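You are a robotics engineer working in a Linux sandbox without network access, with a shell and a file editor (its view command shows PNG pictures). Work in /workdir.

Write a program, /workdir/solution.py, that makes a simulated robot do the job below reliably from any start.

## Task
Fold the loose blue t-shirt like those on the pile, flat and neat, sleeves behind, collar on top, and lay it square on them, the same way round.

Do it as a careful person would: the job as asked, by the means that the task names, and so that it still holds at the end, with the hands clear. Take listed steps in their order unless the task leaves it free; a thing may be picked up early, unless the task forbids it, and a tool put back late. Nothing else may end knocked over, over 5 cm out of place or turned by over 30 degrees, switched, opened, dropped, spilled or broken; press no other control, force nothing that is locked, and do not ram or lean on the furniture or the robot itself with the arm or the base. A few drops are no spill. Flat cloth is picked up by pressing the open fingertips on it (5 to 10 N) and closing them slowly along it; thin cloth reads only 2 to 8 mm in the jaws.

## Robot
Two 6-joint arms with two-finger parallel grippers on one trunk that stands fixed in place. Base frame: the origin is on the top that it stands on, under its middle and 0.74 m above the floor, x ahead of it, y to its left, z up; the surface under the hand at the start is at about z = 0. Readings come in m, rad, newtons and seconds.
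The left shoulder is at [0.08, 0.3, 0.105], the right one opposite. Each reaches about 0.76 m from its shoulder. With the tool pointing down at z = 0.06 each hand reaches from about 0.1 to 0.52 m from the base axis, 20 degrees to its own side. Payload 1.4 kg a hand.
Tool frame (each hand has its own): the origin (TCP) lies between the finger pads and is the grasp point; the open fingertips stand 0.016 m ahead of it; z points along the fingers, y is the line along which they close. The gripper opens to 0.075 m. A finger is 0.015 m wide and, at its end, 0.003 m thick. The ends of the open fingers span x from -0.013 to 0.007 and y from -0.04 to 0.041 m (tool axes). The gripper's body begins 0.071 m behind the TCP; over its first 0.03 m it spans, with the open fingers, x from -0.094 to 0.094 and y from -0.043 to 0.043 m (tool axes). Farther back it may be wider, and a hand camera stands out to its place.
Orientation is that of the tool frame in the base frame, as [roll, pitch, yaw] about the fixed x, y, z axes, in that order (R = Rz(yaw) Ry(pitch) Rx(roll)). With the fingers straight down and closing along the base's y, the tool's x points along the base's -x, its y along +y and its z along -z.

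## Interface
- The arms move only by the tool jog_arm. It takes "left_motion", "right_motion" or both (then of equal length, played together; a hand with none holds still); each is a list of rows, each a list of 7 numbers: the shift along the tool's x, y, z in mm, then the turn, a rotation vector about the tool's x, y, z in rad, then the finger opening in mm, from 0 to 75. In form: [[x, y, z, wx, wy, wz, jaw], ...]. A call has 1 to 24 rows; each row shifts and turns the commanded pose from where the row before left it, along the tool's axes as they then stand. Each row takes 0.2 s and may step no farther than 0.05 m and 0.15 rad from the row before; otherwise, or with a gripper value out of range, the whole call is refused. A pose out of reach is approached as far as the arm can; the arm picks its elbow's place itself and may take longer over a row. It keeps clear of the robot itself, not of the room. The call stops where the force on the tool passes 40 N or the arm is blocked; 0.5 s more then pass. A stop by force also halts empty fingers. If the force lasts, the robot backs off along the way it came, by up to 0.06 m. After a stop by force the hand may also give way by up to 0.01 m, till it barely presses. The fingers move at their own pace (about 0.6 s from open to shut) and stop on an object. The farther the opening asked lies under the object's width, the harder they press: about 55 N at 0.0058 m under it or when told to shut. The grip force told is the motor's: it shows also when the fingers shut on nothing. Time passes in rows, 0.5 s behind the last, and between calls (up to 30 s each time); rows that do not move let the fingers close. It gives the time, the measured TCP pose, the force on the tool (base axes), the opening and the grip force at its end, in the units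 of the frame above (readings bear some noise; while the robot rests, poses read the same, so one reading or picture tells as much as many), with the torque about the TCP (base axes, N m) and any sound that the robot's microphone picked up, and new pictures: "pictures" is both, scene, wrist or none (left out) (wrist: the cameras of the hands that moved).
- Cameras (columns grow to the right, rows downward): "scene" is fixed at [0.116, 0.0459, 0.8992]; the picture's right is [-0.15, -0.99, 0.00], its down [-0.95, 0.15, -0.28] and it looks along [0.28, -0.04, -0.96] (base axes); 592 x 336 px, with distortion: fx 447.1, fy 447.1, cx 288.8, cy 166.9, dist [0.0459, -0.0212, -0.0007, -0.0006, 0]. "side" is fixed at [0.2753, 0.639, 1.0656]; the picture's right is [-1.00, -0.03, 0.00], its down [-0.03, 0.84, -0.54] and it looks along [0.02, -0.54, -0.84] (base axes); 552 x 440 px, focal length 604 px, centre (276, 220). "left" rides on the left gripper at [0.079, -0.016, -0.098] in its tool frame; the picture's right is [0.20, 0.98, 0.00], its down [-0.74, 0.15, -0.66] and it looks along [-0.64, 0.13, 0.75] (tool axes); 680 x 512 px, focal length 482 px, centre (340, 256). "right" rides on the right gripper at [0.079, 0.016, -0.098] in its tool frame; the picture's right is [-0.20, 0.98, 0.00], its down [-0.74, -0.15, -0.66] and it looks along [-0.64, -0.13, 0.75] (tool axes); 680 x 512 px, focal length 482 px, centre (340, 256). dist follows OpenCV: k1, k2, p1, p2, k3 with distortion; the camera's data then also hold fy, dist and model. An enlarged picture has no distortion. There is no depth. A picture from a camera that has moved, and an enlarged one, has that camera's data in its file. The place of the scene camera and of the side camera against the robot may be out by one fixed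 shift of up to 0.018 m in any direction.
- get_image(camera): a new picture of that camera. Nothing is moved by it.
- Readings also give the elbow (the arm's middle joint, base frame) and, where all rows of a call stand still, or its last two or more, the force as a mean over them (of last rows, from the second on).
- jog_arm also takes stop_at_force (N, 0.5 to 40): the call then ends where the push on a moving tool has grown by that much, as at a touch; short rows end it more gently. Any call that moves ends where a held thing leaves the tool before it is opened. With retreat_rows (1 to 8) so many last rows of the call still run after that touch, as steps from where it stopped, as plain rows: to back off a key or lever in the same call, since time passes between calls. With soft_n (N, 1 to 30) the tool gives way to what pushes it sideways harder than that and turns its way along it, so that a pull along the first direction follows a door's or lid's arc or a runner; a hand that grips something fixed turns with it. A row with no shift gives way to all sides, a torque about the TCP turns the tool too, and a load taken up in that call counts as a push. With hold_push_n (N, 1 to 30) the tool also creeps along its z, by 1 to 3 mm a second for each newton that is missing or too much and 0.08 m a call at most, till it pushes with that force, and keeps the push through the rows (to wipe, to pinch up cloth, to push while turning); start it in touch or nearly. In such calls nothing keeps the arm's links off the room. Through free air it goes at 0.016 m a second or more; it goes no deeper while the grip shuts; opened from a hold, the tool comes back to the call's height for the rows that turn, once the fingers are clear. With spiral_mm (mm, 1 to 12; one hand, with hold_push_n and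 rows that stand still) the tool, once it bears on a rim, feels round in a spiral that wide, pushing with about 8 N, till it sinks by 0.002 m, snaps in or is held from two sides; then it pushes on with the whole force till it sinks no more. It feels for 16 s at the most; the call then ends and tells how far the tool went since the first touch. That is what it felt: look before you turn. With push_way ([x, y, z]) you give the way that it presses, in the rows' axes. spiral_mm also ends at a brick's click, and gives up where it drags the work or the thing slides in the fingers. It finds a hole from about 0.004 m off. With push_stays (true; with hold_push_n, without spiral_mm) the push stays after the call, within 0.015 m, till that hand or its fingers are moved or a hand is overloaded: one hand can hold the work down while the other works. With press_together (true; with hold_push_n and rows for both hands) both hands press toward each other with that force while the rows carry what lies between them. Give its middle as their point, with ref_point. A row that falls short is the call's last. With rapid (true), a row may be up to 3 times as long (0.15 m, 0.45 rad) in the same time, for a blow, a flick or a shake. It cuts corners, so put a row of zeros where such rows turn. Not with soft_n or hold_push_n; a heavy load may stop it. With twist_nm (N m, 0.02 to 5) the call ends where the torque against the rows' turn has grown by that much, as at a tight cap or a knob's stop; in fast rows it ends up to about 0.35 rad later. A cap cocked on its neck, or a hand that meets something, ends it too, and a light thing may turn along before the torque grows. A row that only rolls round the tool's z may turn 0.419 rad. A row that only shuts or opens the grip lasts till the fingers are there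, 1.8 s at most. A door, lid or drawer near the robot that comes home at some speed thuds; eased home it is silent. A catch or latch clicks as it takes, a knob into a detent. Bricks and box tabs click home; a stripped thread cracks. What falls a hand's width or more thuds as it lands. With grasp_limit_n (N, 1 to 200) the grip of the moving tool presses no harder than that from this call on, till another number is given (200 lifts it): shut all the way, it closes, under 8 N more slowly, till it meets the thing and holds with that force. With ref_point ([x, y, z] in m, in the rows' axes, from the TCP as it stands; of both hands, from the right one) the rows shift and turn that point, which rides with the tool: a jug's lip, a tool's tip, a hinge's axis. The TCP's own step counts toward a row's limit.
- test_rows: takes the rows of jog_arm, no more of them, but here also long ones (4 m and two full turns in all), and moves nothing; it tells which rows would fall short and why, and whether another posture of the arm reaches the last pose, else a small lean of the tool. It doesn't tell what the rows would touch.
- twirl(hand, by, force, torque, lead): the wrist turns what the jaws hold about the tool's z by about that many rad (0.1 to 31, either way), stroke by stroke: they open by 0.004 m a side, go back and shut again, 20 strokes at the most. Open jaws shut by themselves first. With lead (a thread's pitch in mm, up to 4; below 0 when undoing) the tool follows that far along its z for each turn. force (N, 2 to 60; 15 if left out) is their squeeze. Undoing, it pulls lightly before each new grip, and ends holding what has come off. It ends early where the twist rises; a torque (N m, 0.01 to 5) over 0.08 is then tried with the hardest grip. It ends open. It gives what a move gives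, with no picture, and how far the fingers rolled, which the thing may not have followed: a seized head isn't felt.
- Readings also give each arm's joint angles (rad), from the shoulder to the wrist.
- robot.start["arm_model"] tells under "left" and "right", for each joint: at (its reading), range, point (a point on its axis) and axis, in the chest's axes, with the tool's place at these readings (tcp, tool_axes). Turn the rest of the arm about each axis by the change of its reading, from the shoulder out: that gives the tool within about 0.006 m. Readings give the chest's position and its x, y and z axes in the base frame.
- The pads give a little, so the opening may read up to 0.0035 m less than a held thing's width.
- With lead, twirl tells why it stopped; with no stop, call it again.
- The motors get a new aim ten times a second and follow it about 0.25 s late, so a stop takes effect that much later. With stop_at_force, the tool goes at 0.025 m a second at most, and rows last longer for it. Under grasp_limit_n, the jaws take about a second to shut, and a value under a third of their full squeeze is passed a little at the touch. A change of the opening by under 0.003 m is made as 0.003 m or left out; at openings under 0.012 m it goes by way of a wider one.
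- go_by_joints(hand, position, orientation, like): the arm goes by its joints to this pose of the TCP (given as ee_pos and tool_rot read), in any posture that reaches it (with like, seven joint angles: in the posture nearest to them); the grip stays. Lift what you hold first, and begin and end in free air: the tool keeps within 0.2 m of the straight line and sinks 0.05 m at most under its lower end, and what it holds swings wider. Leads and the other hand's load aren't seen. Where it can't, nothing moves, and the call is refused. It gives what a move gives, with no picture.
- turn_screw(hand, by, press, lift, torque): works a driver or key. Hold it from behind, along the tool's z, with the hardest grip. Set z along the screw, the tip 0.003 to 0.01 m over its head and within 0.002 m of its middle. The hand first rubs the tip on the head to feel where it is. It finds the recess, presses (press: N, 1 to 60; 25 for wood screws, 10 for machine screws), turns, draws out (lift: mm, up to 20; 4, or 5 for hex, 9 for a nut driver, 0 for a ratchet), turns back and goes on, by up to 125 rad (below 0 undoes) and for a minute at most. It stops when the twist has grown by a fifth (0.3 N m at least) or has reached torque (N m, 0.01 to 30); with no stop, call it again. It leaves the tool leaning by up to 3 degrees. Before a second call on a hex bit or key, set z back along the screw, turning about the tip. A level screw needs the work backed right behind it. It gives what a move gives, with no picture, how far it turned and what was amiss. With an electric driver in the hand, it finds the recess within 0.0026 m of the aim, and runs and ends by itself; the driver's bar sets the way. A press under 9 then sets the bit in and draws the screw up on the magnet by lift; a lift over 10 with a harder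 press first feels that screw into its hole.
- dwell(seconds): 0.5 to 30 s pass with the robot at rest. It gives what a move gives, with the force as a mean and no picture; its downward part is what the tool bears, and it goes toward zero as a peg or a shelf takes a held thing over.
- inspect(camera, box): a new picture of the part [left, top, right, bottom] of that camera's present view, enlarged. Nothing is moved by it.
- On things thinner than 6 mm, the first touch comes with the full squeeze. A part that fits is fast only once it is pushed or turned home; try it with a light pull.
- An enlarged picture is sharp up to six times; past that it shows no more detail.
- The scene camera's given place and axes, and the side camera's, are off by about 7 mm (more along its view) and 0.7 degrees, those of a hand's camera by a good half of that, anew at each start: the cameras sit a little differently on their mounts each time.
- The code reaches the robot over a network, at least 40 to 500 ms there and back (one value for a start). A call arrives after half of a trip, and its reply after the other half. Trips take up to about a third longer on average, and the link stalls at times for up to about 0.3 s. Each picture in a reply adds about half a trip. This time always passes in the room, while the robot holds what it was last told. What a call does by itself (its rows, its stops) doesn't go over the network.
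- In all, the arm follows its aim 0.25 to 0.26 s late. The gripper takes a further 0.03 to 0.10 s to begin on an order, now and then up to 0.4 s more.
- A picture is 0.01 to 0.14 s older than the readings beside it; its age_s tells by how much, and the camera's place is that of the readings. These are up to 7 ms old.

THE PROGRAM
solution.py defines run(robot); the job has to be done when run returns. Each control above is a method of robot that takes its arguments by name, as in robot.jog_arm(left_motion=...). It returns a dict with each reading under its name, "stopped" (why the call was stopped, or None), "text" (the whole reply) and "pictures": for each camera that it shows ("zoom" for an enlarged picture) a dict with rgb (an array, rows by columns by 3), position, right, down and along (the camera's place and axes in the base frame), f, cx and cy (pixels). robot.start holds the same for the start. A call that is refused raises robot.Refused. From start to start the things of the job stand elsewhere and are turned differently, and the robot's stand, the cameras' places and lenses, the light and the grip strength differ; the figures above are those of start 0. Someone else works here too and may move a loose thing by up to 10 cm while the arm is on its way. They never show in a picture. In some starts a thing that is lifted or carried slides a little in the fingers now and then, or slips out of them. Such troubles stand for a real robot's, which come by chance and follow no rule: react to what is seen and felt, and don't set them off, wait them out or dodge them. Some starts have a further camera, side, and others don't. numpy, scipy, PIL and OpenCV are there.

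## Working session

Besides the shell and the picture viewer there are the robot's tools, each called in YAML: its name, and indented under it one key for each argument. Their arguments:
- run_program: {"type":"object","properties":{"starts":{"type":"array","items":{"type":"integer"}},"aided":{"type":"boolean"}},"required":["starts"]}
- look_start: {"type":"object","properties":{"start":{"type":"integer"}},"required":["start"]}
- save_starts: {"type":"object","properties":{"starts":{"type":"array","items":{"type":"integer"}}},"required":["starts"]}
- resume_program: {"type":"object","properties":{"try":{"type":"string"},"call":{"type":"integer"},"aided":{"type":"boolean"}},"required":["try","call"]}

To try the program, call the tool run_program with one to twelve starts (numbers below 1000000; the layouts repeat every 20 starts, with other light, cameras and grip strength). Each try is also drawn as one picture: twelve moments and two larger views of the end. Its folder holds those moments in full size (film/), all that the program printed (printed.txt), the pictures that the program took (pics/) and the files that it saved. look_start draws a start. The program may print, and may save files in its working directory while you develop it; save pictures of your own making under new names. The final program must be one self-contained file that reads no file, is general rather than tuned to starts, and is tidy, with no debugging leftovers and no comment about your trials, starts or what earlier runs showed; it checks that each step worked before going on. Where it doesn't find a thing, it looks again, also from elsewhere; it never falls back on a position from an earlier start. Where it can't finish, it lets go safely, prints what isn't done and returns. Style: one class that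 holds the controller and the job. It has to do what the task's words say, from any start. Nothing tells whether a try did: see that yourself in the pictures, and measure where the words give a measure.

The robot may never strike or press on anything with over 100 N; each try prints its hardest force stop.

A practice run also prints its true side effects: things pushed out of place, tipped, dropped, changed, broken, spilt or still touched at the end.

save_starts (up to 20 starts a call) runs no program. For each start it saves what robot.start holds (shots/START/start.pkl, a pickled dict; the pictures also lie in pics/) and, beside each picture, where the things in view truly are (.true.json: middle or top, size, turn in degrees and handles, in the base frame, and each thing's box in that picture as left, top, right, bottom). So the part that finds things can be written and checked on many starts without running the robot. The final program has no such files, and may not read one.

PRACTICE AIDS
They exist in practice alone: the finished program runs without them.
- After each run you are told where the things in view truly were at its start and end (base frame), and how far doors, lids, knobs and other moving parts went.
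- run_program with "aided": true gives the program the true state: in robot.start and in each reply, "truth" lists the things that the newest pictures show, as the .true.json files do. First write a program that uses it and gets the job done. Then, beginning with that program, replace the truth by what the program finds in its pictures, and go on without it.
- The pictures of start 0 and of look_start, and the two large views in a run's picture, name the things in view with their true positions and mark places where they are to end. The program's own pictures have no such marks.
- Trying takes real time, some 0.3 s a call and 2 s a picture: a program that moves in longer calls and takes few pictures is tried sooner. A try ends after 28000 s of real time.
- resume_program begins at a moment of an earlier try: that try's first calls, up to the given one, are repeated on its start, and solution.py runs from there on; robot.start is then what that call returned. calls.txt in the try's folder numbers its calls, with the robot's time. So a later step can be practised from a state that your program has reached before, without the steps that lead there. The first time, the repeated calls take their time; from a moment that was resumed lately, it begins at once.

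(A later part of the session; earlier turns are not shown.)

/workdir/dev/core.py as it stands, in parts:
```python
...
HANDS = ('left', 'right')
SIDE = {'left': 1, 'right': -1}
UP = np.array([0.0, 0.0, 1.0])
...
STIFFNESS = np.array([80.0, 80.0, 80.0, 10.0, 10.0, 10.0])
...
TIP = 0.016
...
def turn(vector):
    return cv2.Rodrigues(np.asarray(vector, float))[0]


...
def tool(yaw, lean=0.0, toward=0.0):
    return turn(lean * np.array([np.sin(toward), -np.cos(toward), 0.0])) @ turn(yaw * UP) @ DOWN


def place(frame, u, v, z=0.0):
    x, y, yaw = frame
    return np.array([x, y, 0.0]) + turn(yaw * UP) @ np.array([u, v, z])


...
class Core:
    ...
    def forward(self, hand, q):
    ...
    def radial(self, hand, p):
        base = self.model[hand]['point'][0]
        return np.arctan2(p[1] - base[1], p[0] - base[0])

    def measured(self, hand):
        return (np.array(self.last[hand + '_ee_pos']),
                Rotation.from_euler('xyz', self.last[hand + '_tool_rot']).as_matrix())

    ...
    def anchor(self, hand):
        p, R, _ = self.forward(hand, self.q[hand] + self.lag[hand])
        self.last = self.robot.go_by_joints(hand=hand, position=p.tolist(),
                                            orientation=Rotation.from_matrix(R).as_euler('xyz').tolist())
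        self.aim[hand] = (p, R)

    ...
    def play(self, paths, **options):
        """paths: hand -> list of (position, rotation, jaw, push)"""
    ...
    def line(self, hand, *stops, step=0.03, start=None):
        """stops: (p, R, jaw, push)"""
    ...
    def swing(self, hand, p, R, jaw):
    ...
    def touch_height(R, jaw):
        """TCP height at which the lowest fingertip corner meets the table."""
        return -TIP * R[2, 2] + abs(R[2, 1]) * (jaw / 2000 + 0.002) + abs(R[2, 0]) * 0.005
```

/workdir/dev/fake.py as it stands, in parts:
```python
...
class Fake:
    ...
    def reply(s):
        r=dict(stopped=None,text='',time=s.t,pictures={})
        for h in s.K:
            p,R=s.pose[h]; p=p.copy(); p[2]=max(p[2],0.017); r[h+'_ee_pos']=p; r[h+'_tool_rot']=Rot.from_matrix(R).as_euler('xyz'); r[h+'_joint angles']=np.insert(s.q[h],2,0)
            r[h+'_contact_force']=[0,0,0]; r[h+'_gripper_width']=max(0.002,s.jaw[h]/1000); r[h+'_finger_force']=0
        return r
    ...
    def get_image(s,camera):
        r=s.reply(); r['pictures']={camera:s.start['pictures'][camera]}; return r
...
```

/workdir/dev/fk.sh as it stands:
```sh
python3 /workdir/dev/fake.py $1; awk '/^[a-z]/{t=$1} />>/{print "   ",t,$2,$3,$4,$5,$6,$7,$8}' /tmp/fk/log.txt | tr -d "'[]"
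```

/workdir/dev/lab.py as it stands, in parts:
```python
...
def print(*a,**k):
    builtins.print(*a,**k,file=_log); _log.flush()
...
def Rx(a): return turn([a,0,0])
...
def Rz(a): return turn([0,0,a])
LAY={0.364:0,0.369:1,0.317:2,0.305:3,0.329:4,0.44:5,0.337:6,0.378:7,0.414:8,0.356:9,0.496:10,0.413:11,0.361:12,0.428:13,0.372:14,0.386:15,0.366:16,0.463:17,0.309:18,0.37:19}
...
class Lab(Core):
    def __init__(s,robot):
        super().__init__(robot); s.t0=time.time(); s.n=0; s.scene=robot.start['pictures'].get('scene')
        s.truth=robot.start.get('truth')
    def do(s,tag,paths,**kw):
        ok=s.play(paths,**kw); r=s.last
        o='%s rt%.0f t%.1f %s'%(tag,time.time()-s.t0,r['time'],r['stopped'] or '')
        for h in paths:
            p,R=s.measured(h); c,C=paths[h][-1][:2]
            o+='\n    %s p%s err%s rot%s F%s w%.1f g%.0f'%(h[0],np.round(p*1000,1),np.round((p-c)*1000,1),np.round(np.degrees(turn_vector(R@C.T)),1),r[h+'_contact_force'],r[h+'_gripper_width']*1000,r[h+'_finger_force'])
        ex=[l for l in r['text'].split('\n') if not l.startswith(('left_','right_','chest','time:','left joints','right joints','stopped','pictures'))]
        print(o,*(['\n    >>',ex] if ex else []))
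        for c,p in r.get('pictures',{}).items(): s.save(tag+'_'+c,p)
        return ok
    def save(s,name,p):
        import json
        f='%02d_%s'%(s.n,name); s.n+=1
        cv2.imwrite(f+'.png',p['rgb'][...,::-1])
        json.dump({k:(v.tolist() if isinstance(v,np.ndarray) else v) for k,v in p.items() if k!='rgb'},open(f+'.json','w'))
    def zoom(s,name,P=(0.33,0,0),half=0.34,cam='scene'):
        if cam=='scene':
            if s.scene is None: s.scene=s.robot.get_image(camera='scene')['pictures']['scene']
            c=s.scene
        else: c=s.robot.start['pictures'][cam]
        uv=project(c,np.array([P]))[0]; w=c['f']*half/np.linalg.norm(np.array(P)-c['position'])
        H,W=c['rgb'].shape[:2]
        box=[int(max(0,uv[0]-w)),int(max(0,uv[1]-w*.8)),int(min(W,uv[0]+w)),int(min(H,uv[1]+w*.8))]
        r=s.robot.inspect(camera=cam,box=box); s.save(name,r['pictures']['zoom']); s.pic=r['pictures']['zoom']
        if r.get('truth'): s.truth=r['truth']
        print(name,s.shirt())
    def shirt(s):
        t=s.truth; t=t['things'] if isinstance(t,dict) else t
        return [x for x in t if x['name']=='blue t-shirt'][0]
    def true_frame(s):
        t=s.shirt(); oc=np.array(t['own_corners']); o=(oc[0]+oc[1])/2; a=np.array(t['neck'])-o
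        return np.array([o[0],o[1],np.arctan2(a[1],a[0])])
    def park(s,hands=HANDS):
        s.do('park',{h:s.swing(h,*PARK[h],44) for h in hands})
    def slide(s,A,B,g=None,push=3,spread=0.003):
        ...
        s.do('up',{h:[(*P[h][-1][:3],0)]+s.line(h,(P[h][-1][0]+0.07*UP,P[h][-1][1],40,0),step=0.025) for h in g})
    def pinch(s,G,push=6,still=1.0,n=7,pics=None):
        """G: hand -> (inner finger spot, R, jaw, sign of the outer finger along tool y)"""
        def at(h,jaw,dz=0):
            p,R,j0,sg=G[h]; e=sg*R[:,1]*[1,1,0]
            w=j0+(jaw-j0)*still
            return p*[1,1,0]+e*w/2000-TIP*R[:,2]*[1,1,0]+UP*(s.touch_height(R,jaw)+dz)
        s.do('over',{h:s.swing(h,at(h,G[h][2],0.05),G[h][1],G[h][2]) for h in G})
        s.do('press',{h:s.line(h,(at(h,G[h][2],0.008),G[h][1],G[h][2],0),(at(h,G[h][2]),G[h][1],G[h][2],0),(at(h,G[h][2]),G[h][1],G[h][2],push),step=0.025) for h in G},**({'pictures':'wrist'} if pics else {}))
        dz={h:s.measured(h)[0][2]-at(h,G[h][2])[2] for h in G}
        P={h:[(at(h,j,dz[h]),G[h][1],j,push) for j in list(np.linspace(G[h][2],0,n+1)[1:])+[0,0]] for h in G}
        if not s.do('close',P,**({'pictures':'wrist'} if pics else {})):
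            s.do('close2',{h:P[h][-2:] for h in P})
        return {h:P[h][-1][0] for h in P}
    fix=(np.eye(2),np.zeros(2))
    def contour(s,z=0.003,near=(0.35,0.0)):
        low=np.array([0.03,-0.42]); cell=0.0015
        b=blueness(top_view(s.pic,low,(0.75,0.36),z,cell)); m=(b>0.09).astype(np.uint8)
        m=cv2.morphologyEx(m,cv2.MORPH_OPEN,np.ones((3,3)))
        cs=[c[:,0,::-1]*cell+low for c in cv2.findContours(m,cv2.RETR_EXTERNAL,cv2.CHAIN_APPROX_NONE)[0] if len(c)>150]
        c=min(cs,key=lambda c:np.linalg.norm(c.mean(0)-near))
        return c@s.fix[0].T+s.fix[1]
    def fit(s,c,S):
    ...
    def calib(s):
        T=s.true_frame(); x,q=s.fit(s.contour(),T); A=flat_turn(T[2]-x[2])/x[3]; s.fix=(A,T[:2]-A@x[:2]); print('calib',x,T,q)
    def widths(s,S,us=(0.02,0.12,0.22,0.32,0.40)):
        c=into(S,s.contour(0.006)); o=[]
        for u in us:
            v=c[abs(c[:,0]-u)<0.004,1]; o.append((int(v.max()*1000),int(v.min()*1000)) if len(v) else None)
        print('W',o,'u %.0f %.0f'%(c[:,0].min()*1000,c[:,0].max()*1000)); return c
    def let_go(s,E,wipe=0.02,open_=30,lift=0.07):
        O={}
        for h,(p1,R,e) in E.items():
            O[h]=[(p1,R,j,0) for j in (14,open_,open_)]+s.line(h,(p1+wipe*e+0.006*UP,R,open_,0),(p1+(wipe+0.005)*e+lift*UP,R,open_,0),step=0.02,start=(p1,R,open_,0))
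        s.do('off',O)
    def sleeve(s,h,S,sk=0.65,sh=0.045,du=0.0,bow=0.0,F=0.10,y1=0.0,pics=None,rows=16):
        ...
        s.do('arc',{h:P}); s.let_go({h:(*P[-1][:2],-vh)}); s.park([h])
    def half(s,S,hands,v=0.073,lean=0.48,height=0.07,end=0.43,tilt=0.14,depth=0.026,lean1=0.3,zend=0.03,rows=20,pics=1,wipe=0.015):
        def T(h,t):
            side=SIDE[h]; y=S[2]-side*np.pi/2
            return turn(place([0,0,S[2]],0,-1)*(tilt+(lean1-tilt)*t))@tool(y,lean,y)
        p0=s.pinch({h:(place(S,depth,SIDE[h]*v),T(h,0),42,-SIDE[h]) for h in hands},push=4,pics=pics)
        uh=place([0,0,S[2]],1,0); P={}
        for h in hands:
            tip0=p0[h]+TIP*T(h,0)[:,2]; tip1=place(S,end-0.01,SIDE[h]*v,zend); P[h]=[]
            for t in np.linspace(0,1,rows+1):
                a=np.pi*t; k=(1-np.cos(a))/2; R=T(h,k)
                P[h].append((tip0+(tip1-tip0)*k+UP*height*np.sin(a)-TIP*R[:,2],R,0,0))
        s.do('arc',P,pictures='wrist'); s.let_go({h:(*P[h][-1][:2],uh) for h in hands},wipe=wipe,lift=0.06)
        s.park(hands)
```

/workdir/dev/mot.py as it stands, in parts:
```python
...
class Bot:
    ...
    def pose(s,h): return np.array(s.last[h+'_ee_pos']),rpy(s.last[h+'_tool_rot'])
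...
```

```bash
cd /workdir; cat > dev/e12.py <<'E'
def run(robot):
    b=Lab.__new__(Lab); 
    if 'arm_model' not in robot.start:
        import pickle; robot.start['arm_model']=pickle.load(open('/workdir/shots/5/start.pkl','rb'))['arm_model']
    Lab.__init__(b,robot)
    b.scene=None
    for h in HANDS: b.anchor(h)
    V=VARIANT; h='left'
    C=np.array([0.477,0.012,0.0]); L=0.22; Wd=0.19
    b.do('obs',{'right':b.swing('right',np.array([0.36,-0.25,0.15]),tool(1.3,0.6,1.5),44)})
    if V=='c':
        e=np.array([0,1.0,0]); edge=C+e*Wd/2; R0=tool(0,0.2,-0.3); sg=1; span=Wd
    if V=='a':
        e=np.array([-1.0,0,0]); edge=C+e*L/2; R0=tool(-np.pi/2,0.1,-0.5); sg=-1; span=L
    p0=b.pinch({h:(edge-e*0.035,R0,56,sg)},push=4)[h]
    top=np.array([0.33,0.12,span+0.05]) if V=='a' else np.array([0.40,0.03,span+0.04])
    R1=tool(0 if V=='c' else -np.pi/2,0.45,b.radial(h,top))
    mid=p0-e*0.03+UP*0.09
    b.do('lift',{h:b.line(h,(mid,R0,0,0),step=0.02)})
    b.save('a',b.robot.get_image(camera='right')['pictures']['right'])
    b.do('lift',{h:b.line(h,(top,R1,0,0),step=0.02)})
    b.save('b',b.robot.get_image(camera='right')['pictures']['right'])
    if V=='c':
        far=np.array([0.35,0.13,0]); d=np.array([0,-1.0,0]); yaw=0
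    else:
        far=np.array([0.40,0.12,0]); d=np.array([-1.0,0,0]); yaw=np.pi/2
        t=far+UP*(span+0.05)
        b.do('spin',{h:b.line(h,(t,tool(0,0.45,b.radial(h,t)),0,0),(t,tool(1.3,0.45,b.radial(h,t)),0,0),step=0.02)}); yaw=1.3
        b.save('c',b.robot.get_image(camera='right')['pictures']['right'])
    P=[]
    for t in np.linspace(0,1,17):
        a=t*np.pi/2; p=far+d*(span-0.01)*(1-np.cos(a))**0.9*1.0+UP*(0.035+(span-0.03)*(1-np.sin(a))**0.9)
        p=far+d*(span-0.01)*t+UP*(0.035+(span-0.02)*(1-t))
        lean=0.45*(1-t)*np.array([np.cos(b.radial(h,p)),np.sin(b.radial(h,p))])-0.4*t*d[:2]
        P.append((p,tool(yaw,np.linalg.norm(lean),np.arctan2(lean[1],lean[0])),0,0))
    b.do('to',{h:b.line(h,(P[0][0]+0.03*UP,*P[0][1:]),P[0],step=0.02)})
    b.do('lay',{h:P[:9]}); b.save('d',b.robot.get_image(camera='right')['pictures']['right'])
    b.do('lay',{h:P[9:]}); b.save('e',b.robot.get_image(camera='right')['pictures']['right'])
    b.let_go({h:(*P[-1][:2],d)},open_=45,wipe=0.03); b.park([h])
    b.save('f',b.robot.get_image(camera='right')['pictures']['right'])
    b.park(['right']); b.zoom('laid')
E
mk(){ (cat dev/core.py dev/lab.py; echo "VARIANT='$1'"; cat dev/e12.py) > solution.py; }; mk a; sh dev/fk.sh 5; mk c; sh dev/fk.sh 5; cat dev/mont.py
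```

```text
    obs n13 ik0 pair458 body109 tab151 xmax552 ymin-390
    over n14 ik0 pair86 body120 tab130 xmax567 ymin-122
    press n4 ik0 pair91 body177 tab66 xmax445 ymin-120
    close n9 ik0 pair106 body177 tab68 xmax482 ymin-118
    lift n5 ik0 pair114 body156 tab96 xmax507 ymin-112
    lift n12 ik0 pair138 body166 tab176 xmax493 ymin-92
    spin n3 ik0 pair272 body177 tab306 xmax456 ymin45
    to n3 ik0 pair261 body177 tab271 xmax448 ymin45
    lay n9 ik0 pair255 body161 tab180 xmax448 ymin37
    lay n8 ik0 pair274 body64 tab87 xmax324 ymin32
    off n9 ik0 pair298 body43 tab87 xmax236 ymin39
    park n11 ik0 pair324 body71 tab167 xmax385 ymin62
    park n14 ik0 pair510 body77 tab153 xmax475 ymin-390
    obs n13 ik0 pair458 body109 tab151 xmax552 ymin-390
    over n6 ik0 pair290 body127 tab115 xmax597 ymin39
    press n4 ik0 pair292 body177 tab51 xmax591 ymin40
    close n9 ik0 pair265 body177 tab53 xmax594 ymin8
    lift n5 ik0 pair230 body126 tab83 xmax589 ymin-22
    lift n8 ik0 pair209 body141 tab165 xmax567 ymin-18
    to n8 ik0 pair228 body146 tab223 xmax469 ymin23
    lay n9 ik0 pair156 body154 tab171 xmax460 ymin-60
    lay n8 ik0 pair41 body154 tab78 xmax465 ymin-181
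    off n9 ik0 pair14 body162 tab78 xmax449 ymin-200
    park n20 ik0 pair60 body73 tab154 xmax566 ymin-158
    park n14 ik0 pair508 body77 tab153 xmax475 ymin-390
import sys,cv2,numpy as np,os
def mont(files,out,cols=3,w=640):
    ims=[]
    for f in files:
        i=cv2.imread(f); i=cv2.resize(i,(w,int(i.shape[0]*w/i.shape[1])),interpolation=cv2.INTER_AREA)
        cv2.putText(i,os.path.basename(f)[:-4],(5,18),0,0.55,(0,0,255),2); ims.append(i)
    rows=[]
    for k in range(0,len(ims),cols):
        r=ims[k:k+cols]; H=max(i.shape[0] for i in r); M=np.zeros((H,w*cols,3),np.uint8)
        for j,i in enumerate(r): M[:i.shape[0],j*w:(j+1)*w]=i
        rows.append(M)
    cv2.imwrite(out,np.vstack(rows))
if __name__=='__main__':
    mont(sys.argv[4:],sys.argv[1],int(sys.argv[2]),int(sys.argv[3]))
```

```bash
cd /workdir; sed -i 's/far=np.array(\[0.35,0.13,0\])/far=np.array([0.36,0.21,0])/; s/far=np.array(\[0.40,0.12,0\])/far=np.array([0.44,0.12,0])/; s/np.array(\[0.36,-0.25,0.15\])/np.array([0.36,-0.27,0.15])/' dev/e12.py; cat > dev/mk.sh <<'E'
cd /workdir; (cat dev/core.py dev/lab.py; echo "VARIANT=$2"; cat dev/$1.py) > solution.py
E
sh dev/mk.sh e12 "'c'"; sh dev/fk.sh 5 | tail -6
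```

```text
    to n12 ik0 pair251 body128 tab223 xmax473 ymin23
    lay n9 ik0 pair260 body133 tab168 xmax474 ymin25
    lay n8 ik0 pair133 body149 tab80 xmax488 ymin-117
    off n9 ik0 pair102 body150 tab80 xmax482 ymin-140
    park n15 ik0 pair140 body73 tab154 xmax551 ymin-96
    park n13 ik0 pair508 body77 tab155 xmax475 ymin-407
```

resume_program:
  try: "runs/013_start5"
  call: 28
  aided: true

```text
start 5: the program ran to its end; ended at 116 s after 21 calls; force stops 1, the hardest at 40 N; side effects: none; picture: runs/014_start5/film.png
truly, at the start (base frame, m): blue t-shirt middle [0.44, 0.081, 0.002], its own corners (two of the hem, then the upper outer ends) [[0.233, -0.115, 0.002], [0.188, 0.215, 0.002], [0.52, 0.346, 0.003], [0.588, -0.154, 0.003]], the middle of its top edge [0.641, 0.108, 0.002], 100% lying open; folded blue t-shirt middle [0.241, 0.469, 0.031], turned -74.0 degrees; folded blue t-shirt middle [0.243, 0.466, 0.01], turned -77.0 degrees
truly, at the end (base frame, m): blue t-shirt middle [0.371, 0.126, 0.021], its own corners (two of the hem, then the upper outer ends) [[0.511, 0.189, 0.002], [0.463, 0.118, 0.004], [0.383, 0.16, 0.01], [0.368, 0.133, 0.007]], the middle of its top edge [0.451, 0.145, 0.031], 24% lying open; folded blue t-shirt middle [0.241, 0.469, 0.031], turned -74.0 degrees; folded blue t-shirt middle [0.243, 0.466, 0.01], turned -77.0 degrees
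```

```bash
cd /workdir; d=runs/014_start5; cut -c1-160 $d/log.txt | head -30; python3 dev/mont.py tmp/m.png 3 440 $d/0[0-9]_*.png
```

```text
obs rt3 t80.0 
    r p[ 358.4 -270.8  151.5] err[-1.6 -0.8  1.5] rot[-0.6  0.5 -1. ] F[-5.5, 2.5, -4.0] w44.1 g0 
    >> ['stops so far: 1, the hardest at 40 N']
over rt5 t83.3 
    l p[474.6  95.8  73.3] err[ 0.5 -5.1  4.9] rot[-0.3 -1.1 -0.4] F[-8.5, 2.4, -2.6] w55.8 g0 
    >> ['stops so far: 1, the hardest at 40 N']
press rt9 t84.9 
    l p[467.2  98.   23.2] err[-6.9 -2.9  4.8] rot[ 0.4  0.6 -0.2] F[0.9, -0.6, 9.5] w55.8 g0 
    >> ['stops so far: 1, the hardest at 40 N']
close rt23 t87.4 
    l p[470.3  82.   25.4] err[-3.7  9.1  3.8] rot[1.6 0.9 0.3] F[-8.6, 6.6, 1.6] w6.6 g7 
    >> ['stops so far: 1, the hardest at 40 N']
lift rt31 t89.1 
    l p[487.4  35.7 136.2] err[13.4 -7.2 24.6] rot[-4.  -7.8  0.4] F[-7.7, 5.2, -3.6] w4.7 g53 
    >> ['stops so far: 1, the hardest at 40 N']
lift rt46 t91.9 
    l p[400.2  31.2 221.6] err[ 0.2  1.2 -8.4] rot[1.1 1.3 0.3] F[6.8, -3.9, 4.6] w4.3 g53 
    >> ['stops so far: 1, the hardest at 40 N']
to rt62 t95.3 
    l p[357.7 211.8 199. ] err[-2.3  1.8 -6. ] rot[ 0.7  2.  -0.3] F[4.9, -2.2, 2.7] w4.7 g52 
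    >> ['stops so far: 1, the hardest at 40 N']
lay rt73 t97.9 
    l p[358.7 118.7 121. ] err[-1.3 -1.3  1. ] rot[-0.3 -0.   0.2] F[-4.6, 4.6, -3.8] w4.3 g53 
    >> ['stops so far: 1, the hardest at 40 N']
lay rt89 t100.5 
    l p[359.8  28.8  37.9] err[-0.2 -1.2  2.9] rot[-4.9 -4.3 -1.1] F[-6.5, 7.0, -2.0] w4.3 g53 
    >> ['stops so far: 1, the hardest at 40 N']
off rt128 t108.4 
    l p[354.2  -1.2  94.9] err[ -5.8   3.8 -10.1] rot[-12.4 -10.3  -3.9] F[2.8, -1.0, 0.0] w45.2 g0 
    >> ['stops so far: 1, the hardest at 40 N']
```

View /workdir/tmp/m.png

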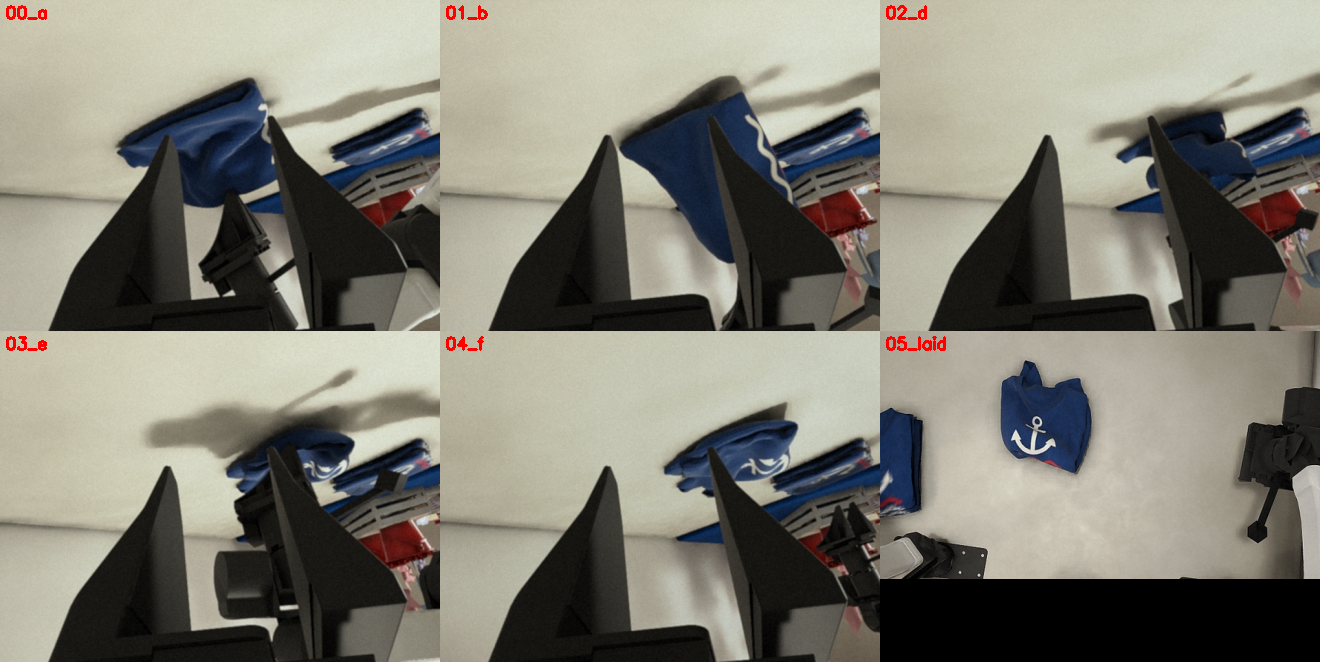

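```bash
cd /workdir; python3 - <<'E'
import sys,re
s=open('dev/lab.py').read()
s=s.replace("'stopped','pictures'))]","'stopped','pictures','stops so'))]")
s=s.replace("        for c,p in r.get('pictures',{}).items(): s.save(tag+'_'+c,p)","        for c,p in r.get('pictures',{}).items(): s.save(tag+'_'+c,p)")
s=s.replace("    def zoom(s,name,","    def peek(s,name,cam='right'):\n        p=dict(s.robot.get_image(camera=cam)['pictures'][cam]); p['rgb']=p['rgb'][::-1,::-1]; s.save(name,p)\n    def zoom(s,name,")
open('dev/lab.py','w').write(s)
s=open('dev/e12.py').read()
s=re.sub(r"b.save\('(\w)',b.robot.get_image\(camera='right'\)\['pictures'\]\['right'\]\)",r"b.peek('\1')",s)
s=s.replace("tool(1.3,0.6,1.5),44)","tool(1.3,0.5,1.5),75)")
open('dev/e12.py','w').write(s)
E
sh dev/mk.sh e12 "'a'"; sh dev/fk.sh 5 | tail -9
```

```text
    lift n5 ik0 pair122 body156 tab96 xmax507 ymin-112
    lift n12 ik0 pair147 body166 tab176 xmax493 ymin-92
    spin n3 ik0 pair279 body177 tab309 xmax495 ymin44
    to n3 ik0 pair268 body177 tab273 xmax487 ymin44
    lay n9 ik0 pair256 body170 tab181 xmax487 ymin35
    lay n8 ik0 pair267 body89 tab76 xmax365 ymin27
    off n9 ik0 pair298 body65 tab76 xmax267 ymin30
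    park n10 ik0 pair323 body73 tab158 xmax390 ymin56
    park n13 ik0 pair510 body77 tab165 xmax477 ymin-404
```

resume_program:
  try: "runs/013_start5"
  call: 28
  aided: true

```text
start 5: the program ran to its end; ended at 118 s after 24 calls; force stops 0; side effects: none; picture: runs/015_start5/film.png
truly, at the start (base frame, m): blue t-shirt middle [0.44, 0.081, 0.002], its own corners (two of the hem, then the upper outer ends) [[0.233, -0.115, 0.002], [0.188, 0.215, 0.002], [0.52, 0.346, 0.003], [0.588, -0.154, 0.003]], the middle of its top edge [0.641, 0.108, 0.002], 100% lying open; folded blue t-shirt middle [0.241, 0.469, 0.031], turned -74.0 degrees; folded blue t-shirt middle [0.243, 0.466, 0.01], turned -77.0 degrees
truly, at the end (base frame, m): blue t-shirt middle [0.343, 0.126, 0.022], its own corners (two of the hem, then the upper outer ends) [[0.378, 0.136, 0.002], [0.327, 0.125, 0.001], [0.428, 0.111, 0.003], [0.406, 0.103, 0.001]], the middle of its top edge [0.424, 0.096, 0.009], 23% lying open; folded blue t-shirt middle [0.241, 0.469, 0.031], turned -74.0 degrees; folded blue t-shirt middle [0.243, 0.466, 0.01], turned -77.0 degrees
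```

```bash
cd /workdir; d=runs/015_start5; cut -c1-130 $d/log.txt | grep -A1 -E '^(close|lift|lay)' | grep -v '^--'; python3 dev/mont.py tmp/m.png 4 400 $d/0[0-9]_*.png runs/014_start5/05_laid.png
```

```text
close rt24 t88.8 
    l p[394.6  14.7  23.6] err[-6.   1.9  4. ] rot[ 0.7  1.  -0.3] F[-6.5, 3.3, 2.6] w3.1 g53
lift rt33 t90.7 
    l p[436.5   9.4 121.7] err[ 5.9 -3.4 12.1] rot[-3.4 -4.  -0.5] F[-0.1, -0.4, 0.1] w3.1 g53
lift rt51 t94.0 
    l p[328.4 121.4 269. ] err[-1.6  1.4 -1. ] rot[ 0.3  0.4 -0.2] F[0.8, -2.6, 1.0] w3.1 g53
lay rt98 t105.3 
    l p[335.  120.8 132.6] err[ 0.   0.8 -2.4] rot[ 0.3  0.4 -0. ] F[4.1, -0.7, 2.5] w3.1 g53
lay rt111 t107.9 
    l p[234.2 118.5  37.1] err[ 4.2 -1.5  2.1] rot[-1.4  0.1 -3.5] F[4.4, -2.0, 1.7] w3.1 g53
```

View /workdir/tmp/m.png

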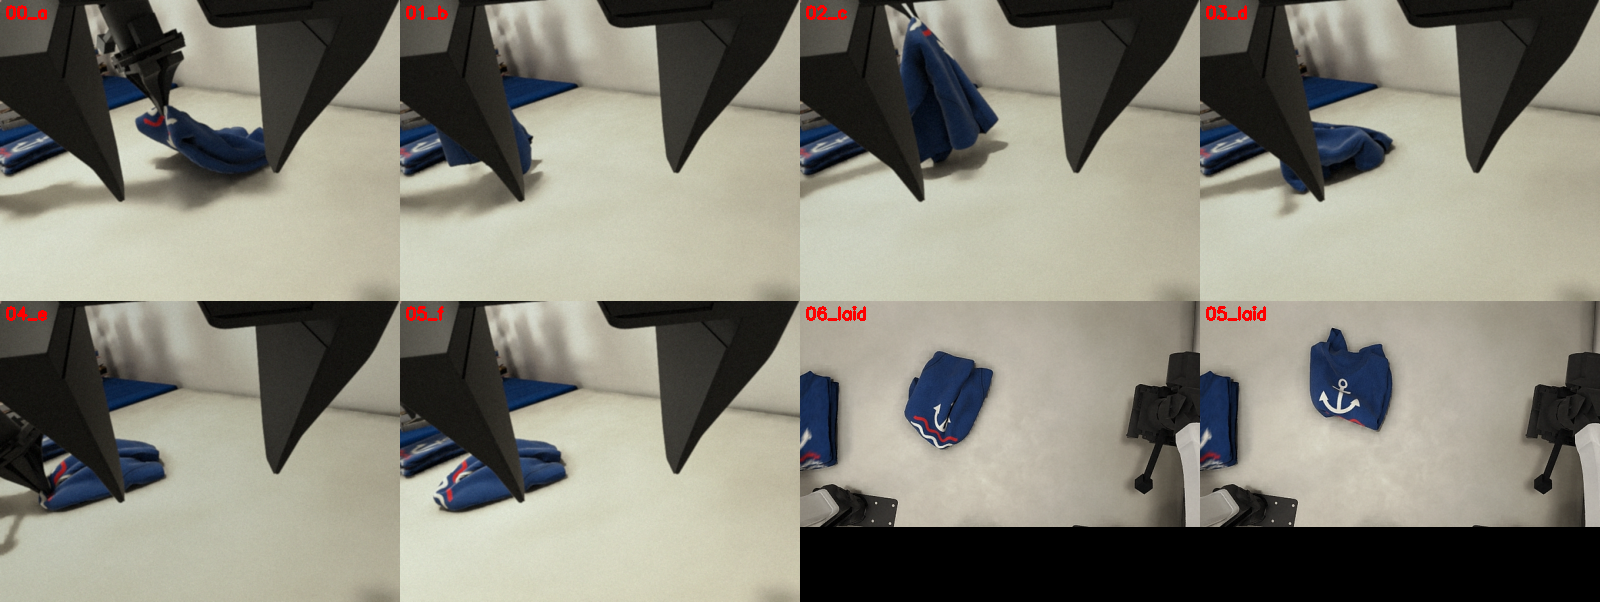

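```bash
cd /workdir; python3 - <<'E'
import cv2,numpy as np
d='runs/014_start5/'
ims=[]
for n,box in (('00_a',(150,80,520,400)),('01_b',(240,80,610,440)),('02_d',(310,100,680,400)),('03_e',(310,100,680,400)),('04_f',(310,100,680,400))):
    i=cv2.imread(d+n+'.png')[box[1]:box[3],box[0]:box[2]][::-1,::-1]; i=cv2.resize(i,(480,420)); ims.append((255*(i/255.)**0.6).astype(np.uint8))
i=cv2.imread(d+'05_laid.png'); H,W=i.shape[:2]; i=i[int(.08*H):int(.64*H),int(.22*W):int(.56*W)]; ims.append((255*(cv2.resize(i,(480,420))/255.)**0.6).astype(np.uint8))
cv2.imwrite('tmp/m.png',np.vstack([np.hstack(ims[:3]),np.hstack(ims[3:])]))
E
```

```text
(no output)
```

View /workdir/tmp/m.png

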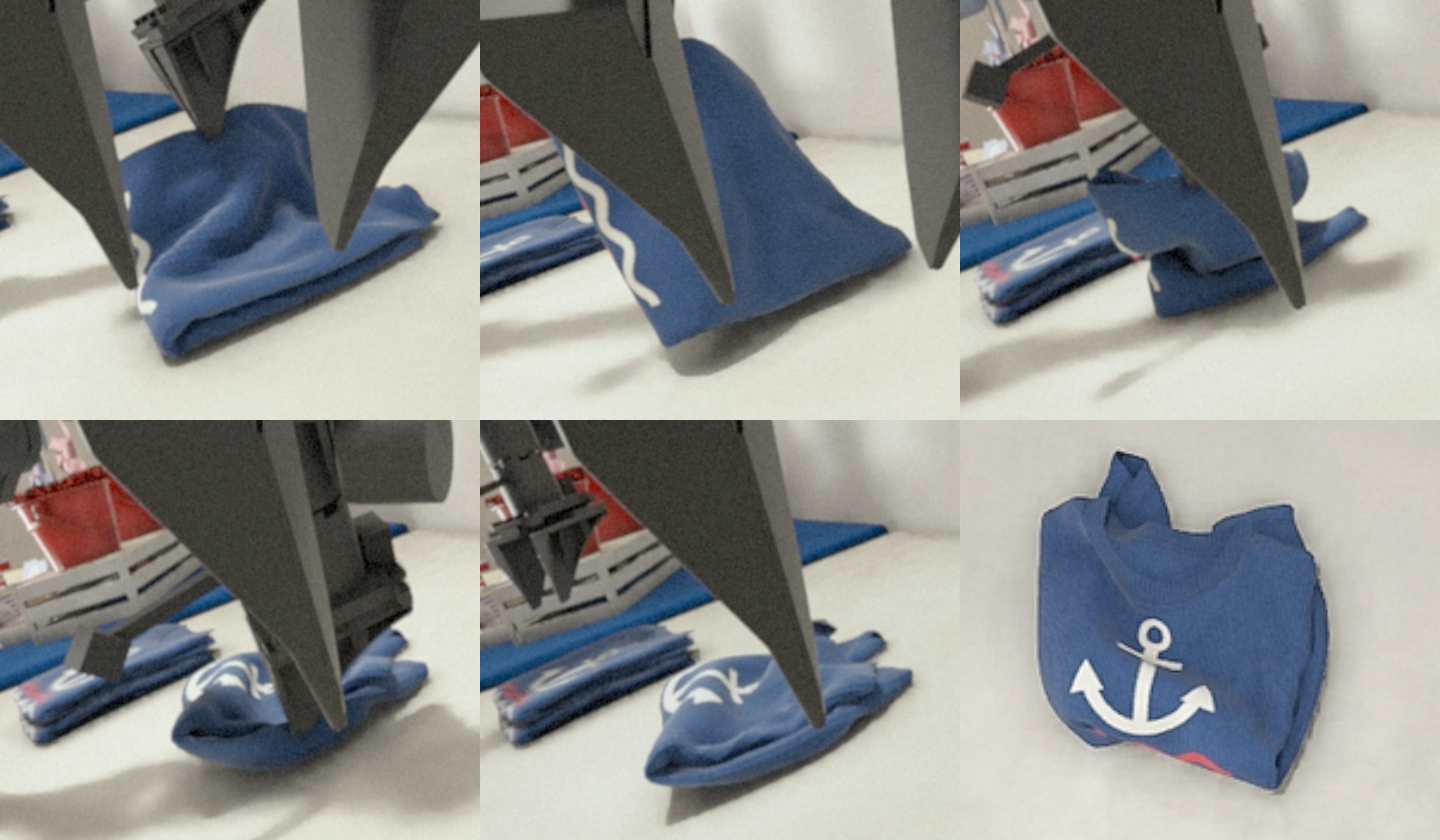

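```bash
cd /workdir; for k in 0 1 2 3 5; do echo == $k; awk '/^W/{f=1} f&&/^arc/{exit} f&&!/^W/' runs/013_start$k/log.txt | grep -v '>>' | cut -c1-118; done; grep -o '"left_joint angles[^]]*]' -m1 -r runs/013_start4/pics 2>/dev/null | head -1
```

```text
== 0
over rt226 t57.2 
    l p[152.1 107.6  68.1] err[-0.9  2.2 -1.4] rot[-0.1  0.1 -0.1] F[1.1, -1.6, 2.1] w41.1 g0
    r p[117.6 -65.2  57.6] err[-30.7  -9.9 -11.9] rot[0.7 0.6 1.1] F[2.7, 3.2, 1.8] w40.8 g0
press rt232 t58.7 stopped in row 3 (right hand): the force on the tool passed its limit at 40 N (the readings are from
    l p[150.  111.9  34. ] err[-3.   6.5 14.5] rot[ 1.6  0.8 -0.5] F[-0.3, 0.7, -2.9] w41.1 g0
    r p[116.8 -67.1  34.9] err[-31.5 -11.8  15.4] rot[-0.3  0.9  1.5] F[-0.6, -0.3, 2.5] w40.8 g0 
close rt254 t62.0 
    l p[168.  112.4  31.1] err[-5.8  7.6  0. ] rot[ 2.1  1.9 -0.5] F[-4.0, 2.1, -0.2] w2.4 g9
    r p[141.1 -71.9  29.1] err[-28.  -16.   -2.9] rot[-3.4  7.4  1.4] F[-9.3, -5.6, 11.1] w0.0 g40 
== 1
over rt185 t48.6 
    l p[150.1  60.   70.3] err[3.1 1.2 0.8] rot[ 0.6 -0.8  0.4] F[1.2, -4.2, 1.2] w41.3 g0
    r p[ 155.8 -100.8   71.2] err[-0.1  0.9  1.7] rot[ 0.5 -0.1  0.7] F[1.4, 2.9, 2.6] w41.3 g0
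press rt195 t50.0 
    l p[146.2  67.6  27.5] err[-0.8  8.8  8. ] rot[ 2.3 -0.2  0. ] F[-2.0, 4.2, 22.3] w41.3 g0
    r p[ 149.8 -110.6   22.4] err[-6.1 -8.9  2.9] rot[-2.2  1.2  0.8] F[0.0, -4.8, 17.4] w41.3 g0
close rt220 t52.6 
    l p[163.1  57.   29.4] err[-4.7 -2.9  4.8] rot[-0.6  1.  -0.7] F[-4.8, 4.4, 8.0] w6.3 g8
    r p[172.2 -97.6  23.5] err[-4.5  3.   4. ] rot[0.7 0.9 0.7] F[-5.0, -3.4, 6.3] w5.9 g8
== 2
over rt184 t49.3 
    l p[140.7  81.7  70.5] err[-3.5 -1.   1. ] rot[-0.3  1.3 -0.6] F[1.6, -2.9, 2.1] w41.4 g0
    r p[141.  -77.2  69.8] err[-0.4  0.9  0.3] rot[-0.   0.2  0.4] F[2.3, 3.2, 1.9] w43.7 g0
press rt194 t50.7 
    l p[138.6  86.8  17.8] err[-5.6  4.1 -1.7] rot[ 1.   1.3 -1. ] F[1.1, 2.5, 10.6] w41.4 g0
    r p[137.3 -87.8  20.9] err[-4.1 -9.7  1.4] rot[-2.4  0.8  0.8] F[-0.4, -4.4, 17.0] w43.7 g0
close rt222 t53.2 
    l p[161.5  76.6  18.6] err[-3.5 -5.7  3.7] rot[-1.2  1.  -0.8] F[-4.7, 3.2, 4.2] w2.8 g7
    r p[133.9 -86.9  17.7] err[-28.3  -8.5  -0.3] rot[-1.9  7.7  1.7] F[-10.2, -7.6, 13.1] w0.0 g38
== 3
over rt204 t52.3 
    l p[139.1  93.   71.6] err[0.3 0.9 2. ] rot[ 0.1 -0.4  0. ] F[0.9, -1.9, 2.1] w41.4 g0
    r p[141.5 -77.5  70.4] err[-0.5  0.3  0.8] rot[0.2 0.  0.7] F[2.1, 3.6, 1.5] w41.4 g0
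press rt212 t53.9 stopped in row 4 (left hand): the force on the tool passed its limit at 40 N (the readings are from 
    l p[139.1  93.5  28. ] err[0.3 1.4 8.4] rot[ 0.4 -0.7 -0.5] F[-0.3, 1.6, 3.1] w41.3 g0
    r p[138.6 -86.7  25. ] err[-3.4 -8.9  5.4] rot[-2.3  0.7  0.8] F[-0.3, -1.0, 3.9] w41.4 g0 
close rt234 t56.6 
    l p[145.9  93.8  24.9] err[-13.7   1.3  -0.2] rot[ 0.7  3.7 -1.3] F[-6.4, 1.6, 5.1] w3.4 g8
    r p[138.4 -86.6  21.7] err[-24.4  -9.2  -0.4] rot[-2.2  6.5  1.8] F[-7.9, -4.2, 11.1] w4.1 g8 
== 5
over rt254 t57.1 
    l p[151.1  90.5  68.7] err[-2.3  1.  -0.8] rot[-0.   0.2 -0.3] F[1.5, -2.8, 2.7] w41.3 g0
    r p[154.8 -71.5  69.8] err[-0.8 -0.2  0.3] rot[-0.   0.3  0.5] F[2.6, 4.0, 2.1] w41.3 g0
press rt261 t58.6 stopped in row 4 (right hand): the force on the tool passed its limit at 40 N (the readings are from
    l p[147.8  97.2  26.9] err[-5.6  7.7  7.4] rot[ 2.1  1.1 -0.8] F[0.2, 0.8, 2.8] w41.3 g0
    r p[150.9 -80.5  25. ] err[-4.7 -9.2  5.5] rot[-2.1  1.   0.7] F[0.5, -1.5, 2.1] w41.3 g0 
close rt281 t61.4 
    l p[142.4  99.7  22.6] err[-31.8   9.9  -1.4] rot[ 1.8  8.7 -1.5] F[-11.7, 5.6, 13.4] w1.6 g53
    r p[169.6 -68.5  22.7] err[-6.8  2.5  0.6] rot[0.1 1.7 1.3] F[-4.7, -3.8, 5.3] w1.2 g53 
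```

```bash
cd /workdir; python3 - <<'E'
s=open('dev/lab.py').read()
a=s.index("    def pinch(s,G"); b=s.index("    fix=(np.eye(2)")
s=s[:a]+'''    def feel(s,G,above=0.014,force=6.0):
        """G: hand -> (p,R,jaw); returns hand -> contact height less p's"""
        dz={h:above for h in G}; out={}
        s.do('near',{h:s.line(h,(p+UP*above,R,j,0),step=0.02) for h,(p,R,j) in G.items()})
        log=[]
        for k in range(14):
            P={}
            for h,(p,R,j) in G.items():
                F=s.last[h+'_contact_force'][2]; z=s.measured(h)[0][2]-p[2]; log.append('%s%.0f/%.0f/%.0f'%(h[0],dz[h]*1000,z*1000,F))
                if h not in out and F>force and z-dz[h]>0.001: out[h]=z
                if h not in out:
                    soft=np.sum(s.forward(h,s.q[h])[2][2,:3]**2/STIFFNESS[:3])
                    dz[h]-=np.clip(2.5*soft,0.003,0.009); P[h]=[(p+UP*dz[h],R,j,0)]
            if not P: break
            s.play(P)
        print('feel',*log)
        return {h:out.get(h,0.0) for h in G}
    def pinch(s,G,push=6,still=1.0,n=7,pics=None,feel=False,above=0.014,clear=0.05):
        """G: hand -> (inner finger spot, R, jaw, sign of the outer finger along tool y)"""
        def at(h,jaw,dz=0):
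            p,R,j0,sg=G[h]; e=sg*R[:,1]*[1,1,0]
            w=j0+(jaw-j0)*still
            return p*[1,1,0]+e*w/2000-TIP*R[:,2]*[1,1,0]+UP*(s.touch_height(R,jaw)+dz)
        s.do('over',{h:s.swing(h,at(h,G[h][2],clear),G[h][1],G[h][2]) for h in G})
        if feel:
            dz=s.feel({h:(at(h,G[h][2]),G[h][1],G[h][2]) for h in G},above)
            s.do('press',{h:[(at(h,G[h][2],dz[h]),G[h][1],G[h][2],push)] for h in G},**({'pictures':'wrist'} if pics else {}))
        else:
            s.do('press',{h:s.line(h,(at(h,G[h][2],0.008),G[h][1],G[h][2],0),(at(h,G[h][2]),G[h][1],G[h][2],0),(at(h,G[h][2]),G[h][1],G[h][2],push),step=0.025) for h in G},**({'pictures':'wrist'} if pics else {}))
            dz={h:s.measured(h)[0][2]-at(h,G[h][2])[2] for h in G}
        P={h:[(at(h,j,dz[h]),G[h][1],j,push) for j in list(np.linspace(G[h][2],0,n+1)[1:])+[0,0]] for h in G}
        if not s.do('close',P,**({'pictures':'wrist'} if pics else {})):
            s.do('close2',{h:P[h][-2:] for h in P})
        return {h:P[h][-1][0] for h in P}
'''+s[b:]
a=s.index("    def half(s,S")
s=s[:a]+'''    def half(s,S,hands=HANDS,v=0.073,lean=0.48,height=0.11,end=0.395,tilt=0.05,depth=0.026,lean1=0.25,zend=0.03,rows=20,pics=0,wipe=0.012,push=3,open_=30,jaw=40,c=(0,0)):
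        def T(h,t):
            side=SIDE[h]; y=S[2]-side*np.pi/2
            return turn(place([0,0,S[2]],0,-1)*(tilt+(lean1-tilt)*t))@tool(y,lean,y)
        p0=s.pinch({h:(place(S,depth+c[h=='right'],SIDE[h]*v),T(h,0),jaw,-SIDE[h]) for h in hands},push=push,pics=pics,feel=True,above=0.016)
        uh=place([0,0,S[2]],1,0); P={}
        for h in hands:
            tip0=p0[h]+TIP*T(h,0)[:,2]; tip1=place(S,end,SIDE[h]*v,zend); P[h]=[]
            for t in np.linspace(0,1,rows+1):
                a=np.pi*t; k=(1-np.cos(a))/2; R=T(h,k)
                P[h].append((tip0+(tip1-tip0)*k+UP*height*np.sin(a)-TIP*R[:,2],R,0,0))
        s.do('arc',P); s.let_go({h:(*P[h][-1][:2],uh) for h in hands},wipe=wipe,lift=0.06,open_=open_)
        s.park(hands)
    def page(s,S,edge,W,Pf,z0=0.0,sg=1,lam=0.35,depth=0.035,jaw=56,delta=0.03,power=2.0,tau=0.4,hang=0.035,roll=0.05,zend=0.022,peek=True,wipe=0.02,open_=36):
        """edge: (u,v) of the grip on the side edge sg; Pf: frame whose origin is where the middle of the grip line goes"""
        h='left'
        def T(yaw,tilt): return Rz(yaw)@Rx(tilt)@tool(0,lam,0)
        R0=T(S[2],-sg*0.04)
        p0=s.pinch({h:(place(S,edge[0],edge[1]-sg*depth),R0,jaw,sg)},push=4,feel=True,above=0.022,clear=0.06)[h]
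        tip0=p0+TIP*R0[:,2]; ell=W-0.02
        lay=[]
        for t in np.linspace(0,1,17):
            a=t*np.pi/2; R=T(Pf[2],sg*tau*t)
            tip=place(Pf,0,sg*(W/2+delta-(ell+0.005+delta)*np.sin(a)**(2/power)),z0+zend+(ell+hang-zend)*abs(np.cos(a))**(2/power))
            lay.append((tip-TIP*R[:,2],R,0,0))
        up=place(S,edge[0],edge[1]-sg*roll,0.11); top=place(S,edge[0]-0.06,edge[1]-sg*roll,ell+hang+z0); R1=T(S[2],0)
        s.do('lift',{h:s.line(h,(p0+0.02*UP,R0,0,0),(up,R1,0,0),(top-TIP*R1[:,2],R1,0,0),lay[0],step=0.022)})
        if peek: s.peek('hang')
        s.do('lay',{h:lay})
        s.let_go({h:(*lay[-1][:2],place([0,0,Pf[2]],0,-sg))},open_=open_,wipe=wipe); s.park([h])
'''
open('dev/lab.py','w').write(s)
E
cat > dev/e13.py <<'E'
def run(robot):
    b=Lab(robot); k=LAY[b.shirt()['centre'][0]]
    A=dict(sk=0.75,du=0.022,bow=0.03)
    H={0:dict(),1:dict(tilt=0.0),2:dict(tilt=0.1),3:dict(wipe=0.0),4:dict(depth=0.02,jaw=34),5:dict(height=0.16),6:dict(height=0.07),7:dict(wipe=0.0,open_=45),8:dict(push=2),9:dict(lean=0.4,v=0.08),10:dict(zend=0.04),11:dict(lean1=0.15)}[k]
    G={0:dict(),1:dict(delta=0.06),2:dict(delta=0.01),3:dict(power=1.5),4:dict(),5:dict(),6:dict(depth=0.045,jaw=66),7:dict(depth=0.025,jaw=46),8:dict(tau=0.0),9:dict(tau=0.7),10:dict(roll=0.0),11:dict(roll=0.1)}[k]
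    gu={4:0.09,5:0.125}.get(k,0.107)
    print(A,H,G)
    for h in HANDS: b.anchor(h)
    B=np.array([0.145,0.015,0.0])
    b.slide(b.true_frame(),B); b.park(); b.zoom('flat'); b.calib()
    S=b.true_frame(); print(S)
    for h in HANDS: b.sleeve(h,S,**A)
    b.zoom('sides'); c=b.widths(S)
    hem=c[c[:,0]<0.04]; mid=(hem[:,1].max()+hem[:,1].min())/2
    S2=S.copy(); S2[:2]=place(S,np.median(c[(c[:,0]<0.05)&(abs(c[:,1])<0.05),0]),mid)[:2]
    b.half(S2,**H); b.zoom('half'); c=b.widths(S2,(0.25,0.33,0.41))
    fold=np.median(c[(c[:,0]<0.3)&(abs(c[:,1])<0.05),0]); m=c[abs(c[:,0]-fold-gu)<0.02,1]
    if not len(m): fold=0.22; m=np.array([0.095,-0.095])
    b.do('obs',{'right':b.swing('right',np.array([0.36,-0.25,0.15]),tool(1.3,0.65,1.5),75)})
    b.page(S2,(fold+gu,m.max()),m.max()-m.min(),np.array([0.37,0.1,0]),**G)
    b.park(['right']); b.zoom('laid')
E
python3 - <<'E'
s=open('/workdir/dev/fake.py').read()
s=s.replace("r[h+'_contact_force']=[0,0,0]","r[h+'_contact_force']=[0,0,8 if s.pose[h][0][2]<0.02 else 0]").replace("p[2]=max(p[2],0.017)","p[2]=max(p[2],0.022)")
open('/workdir/dev/fake.py','w').write(s)
E
sh dev/mk.sh e13 0; sh dev/fk.sh 0 | tail -22
```

```text
    press n4 ik0 pair510 body177 tab63 xmax602 ymin-345
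    close n9 ik0 pair510 body177 tab74 xmax614 ymin-345
    arc n17 ik0 pair347 body143 tab70 xmax613 ymin-345
    off n9 ik0 pair329 body177 tab70 xmax578 ymin-345
    park n12 ik0 pair366 body73 tab138 xmax569 ymin-349
    over n21 ik0 pair38 body44 tab82 xmax434 ymin-410
    near n2 ik0 pair36 body43 tab46 xmax207 ymin-399
    press n1 ik0 pair39 body39 tab38 xmax206 ymin-390
    close n9 ik0 pair36 body45 tab38 xmax237 ymin-384
    arc n21 ik0 pair28 body62 tab40 xmax600 ymin-390
    off n7 ik0 pair41 body177 tab42 xmax617 ymin-345
    park n23 ik0 pair70 body68 tab116 xmax616 ymin-349
    obs n14 ik0 pair508 body75 tab147 xmax481 ymin-392
    over n13 ik0 pair279 body90 tab109 xmax568 ymin38
    near n2 ik0 pair278 body177 tab64 xmax553 ymin39
    press n1 ik0 pair279 body177 tab56 xmax552 ymin40
    close n9 ik0 pair251 body177 tab46 xmax554 ymin6
    lift n19 ik0 pair228 body118 tab83 xmax555 ymin-18
    lay n17 ik0 pair71 body118 tab40 xmax455 ymin-153
    off n9 ik0 pair41 body154 tab40 xmax438 ymin-174
    park n17 ik0 pair80 body73 tab129 xmax548 ymin-134
    park n13 ik0 pair508 body77 tab150 xmax473 ymin-391
```

```bash
cd /workdir; sed -i 's/np.array(\[0.36,-0.25,0.15\])/np.array([0.36,-0.27,0.15])/; s/np.array(\[0.37,0.1,0\])/np.array([0.39,0.115,0])/' dev/e13.py; sh dev/mk.sh e13 0; sh dev/fk.sh 9 | tail -5
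```

```text
    lift n20 ik0 pair248 body120 tab83 xmax555 ymin-18
    lay n17 ik0 pair78 body119 tab29 xmax477 ymin-173
    off n9 ik0 pair52 body145 tab29 xmax450 ymin-188
    park n17 ik0 pair81 body73 tab105 xmax553 ymin-150
    park n13 ik0 pair508 body77 tab150 xmax474 ymin-409
```

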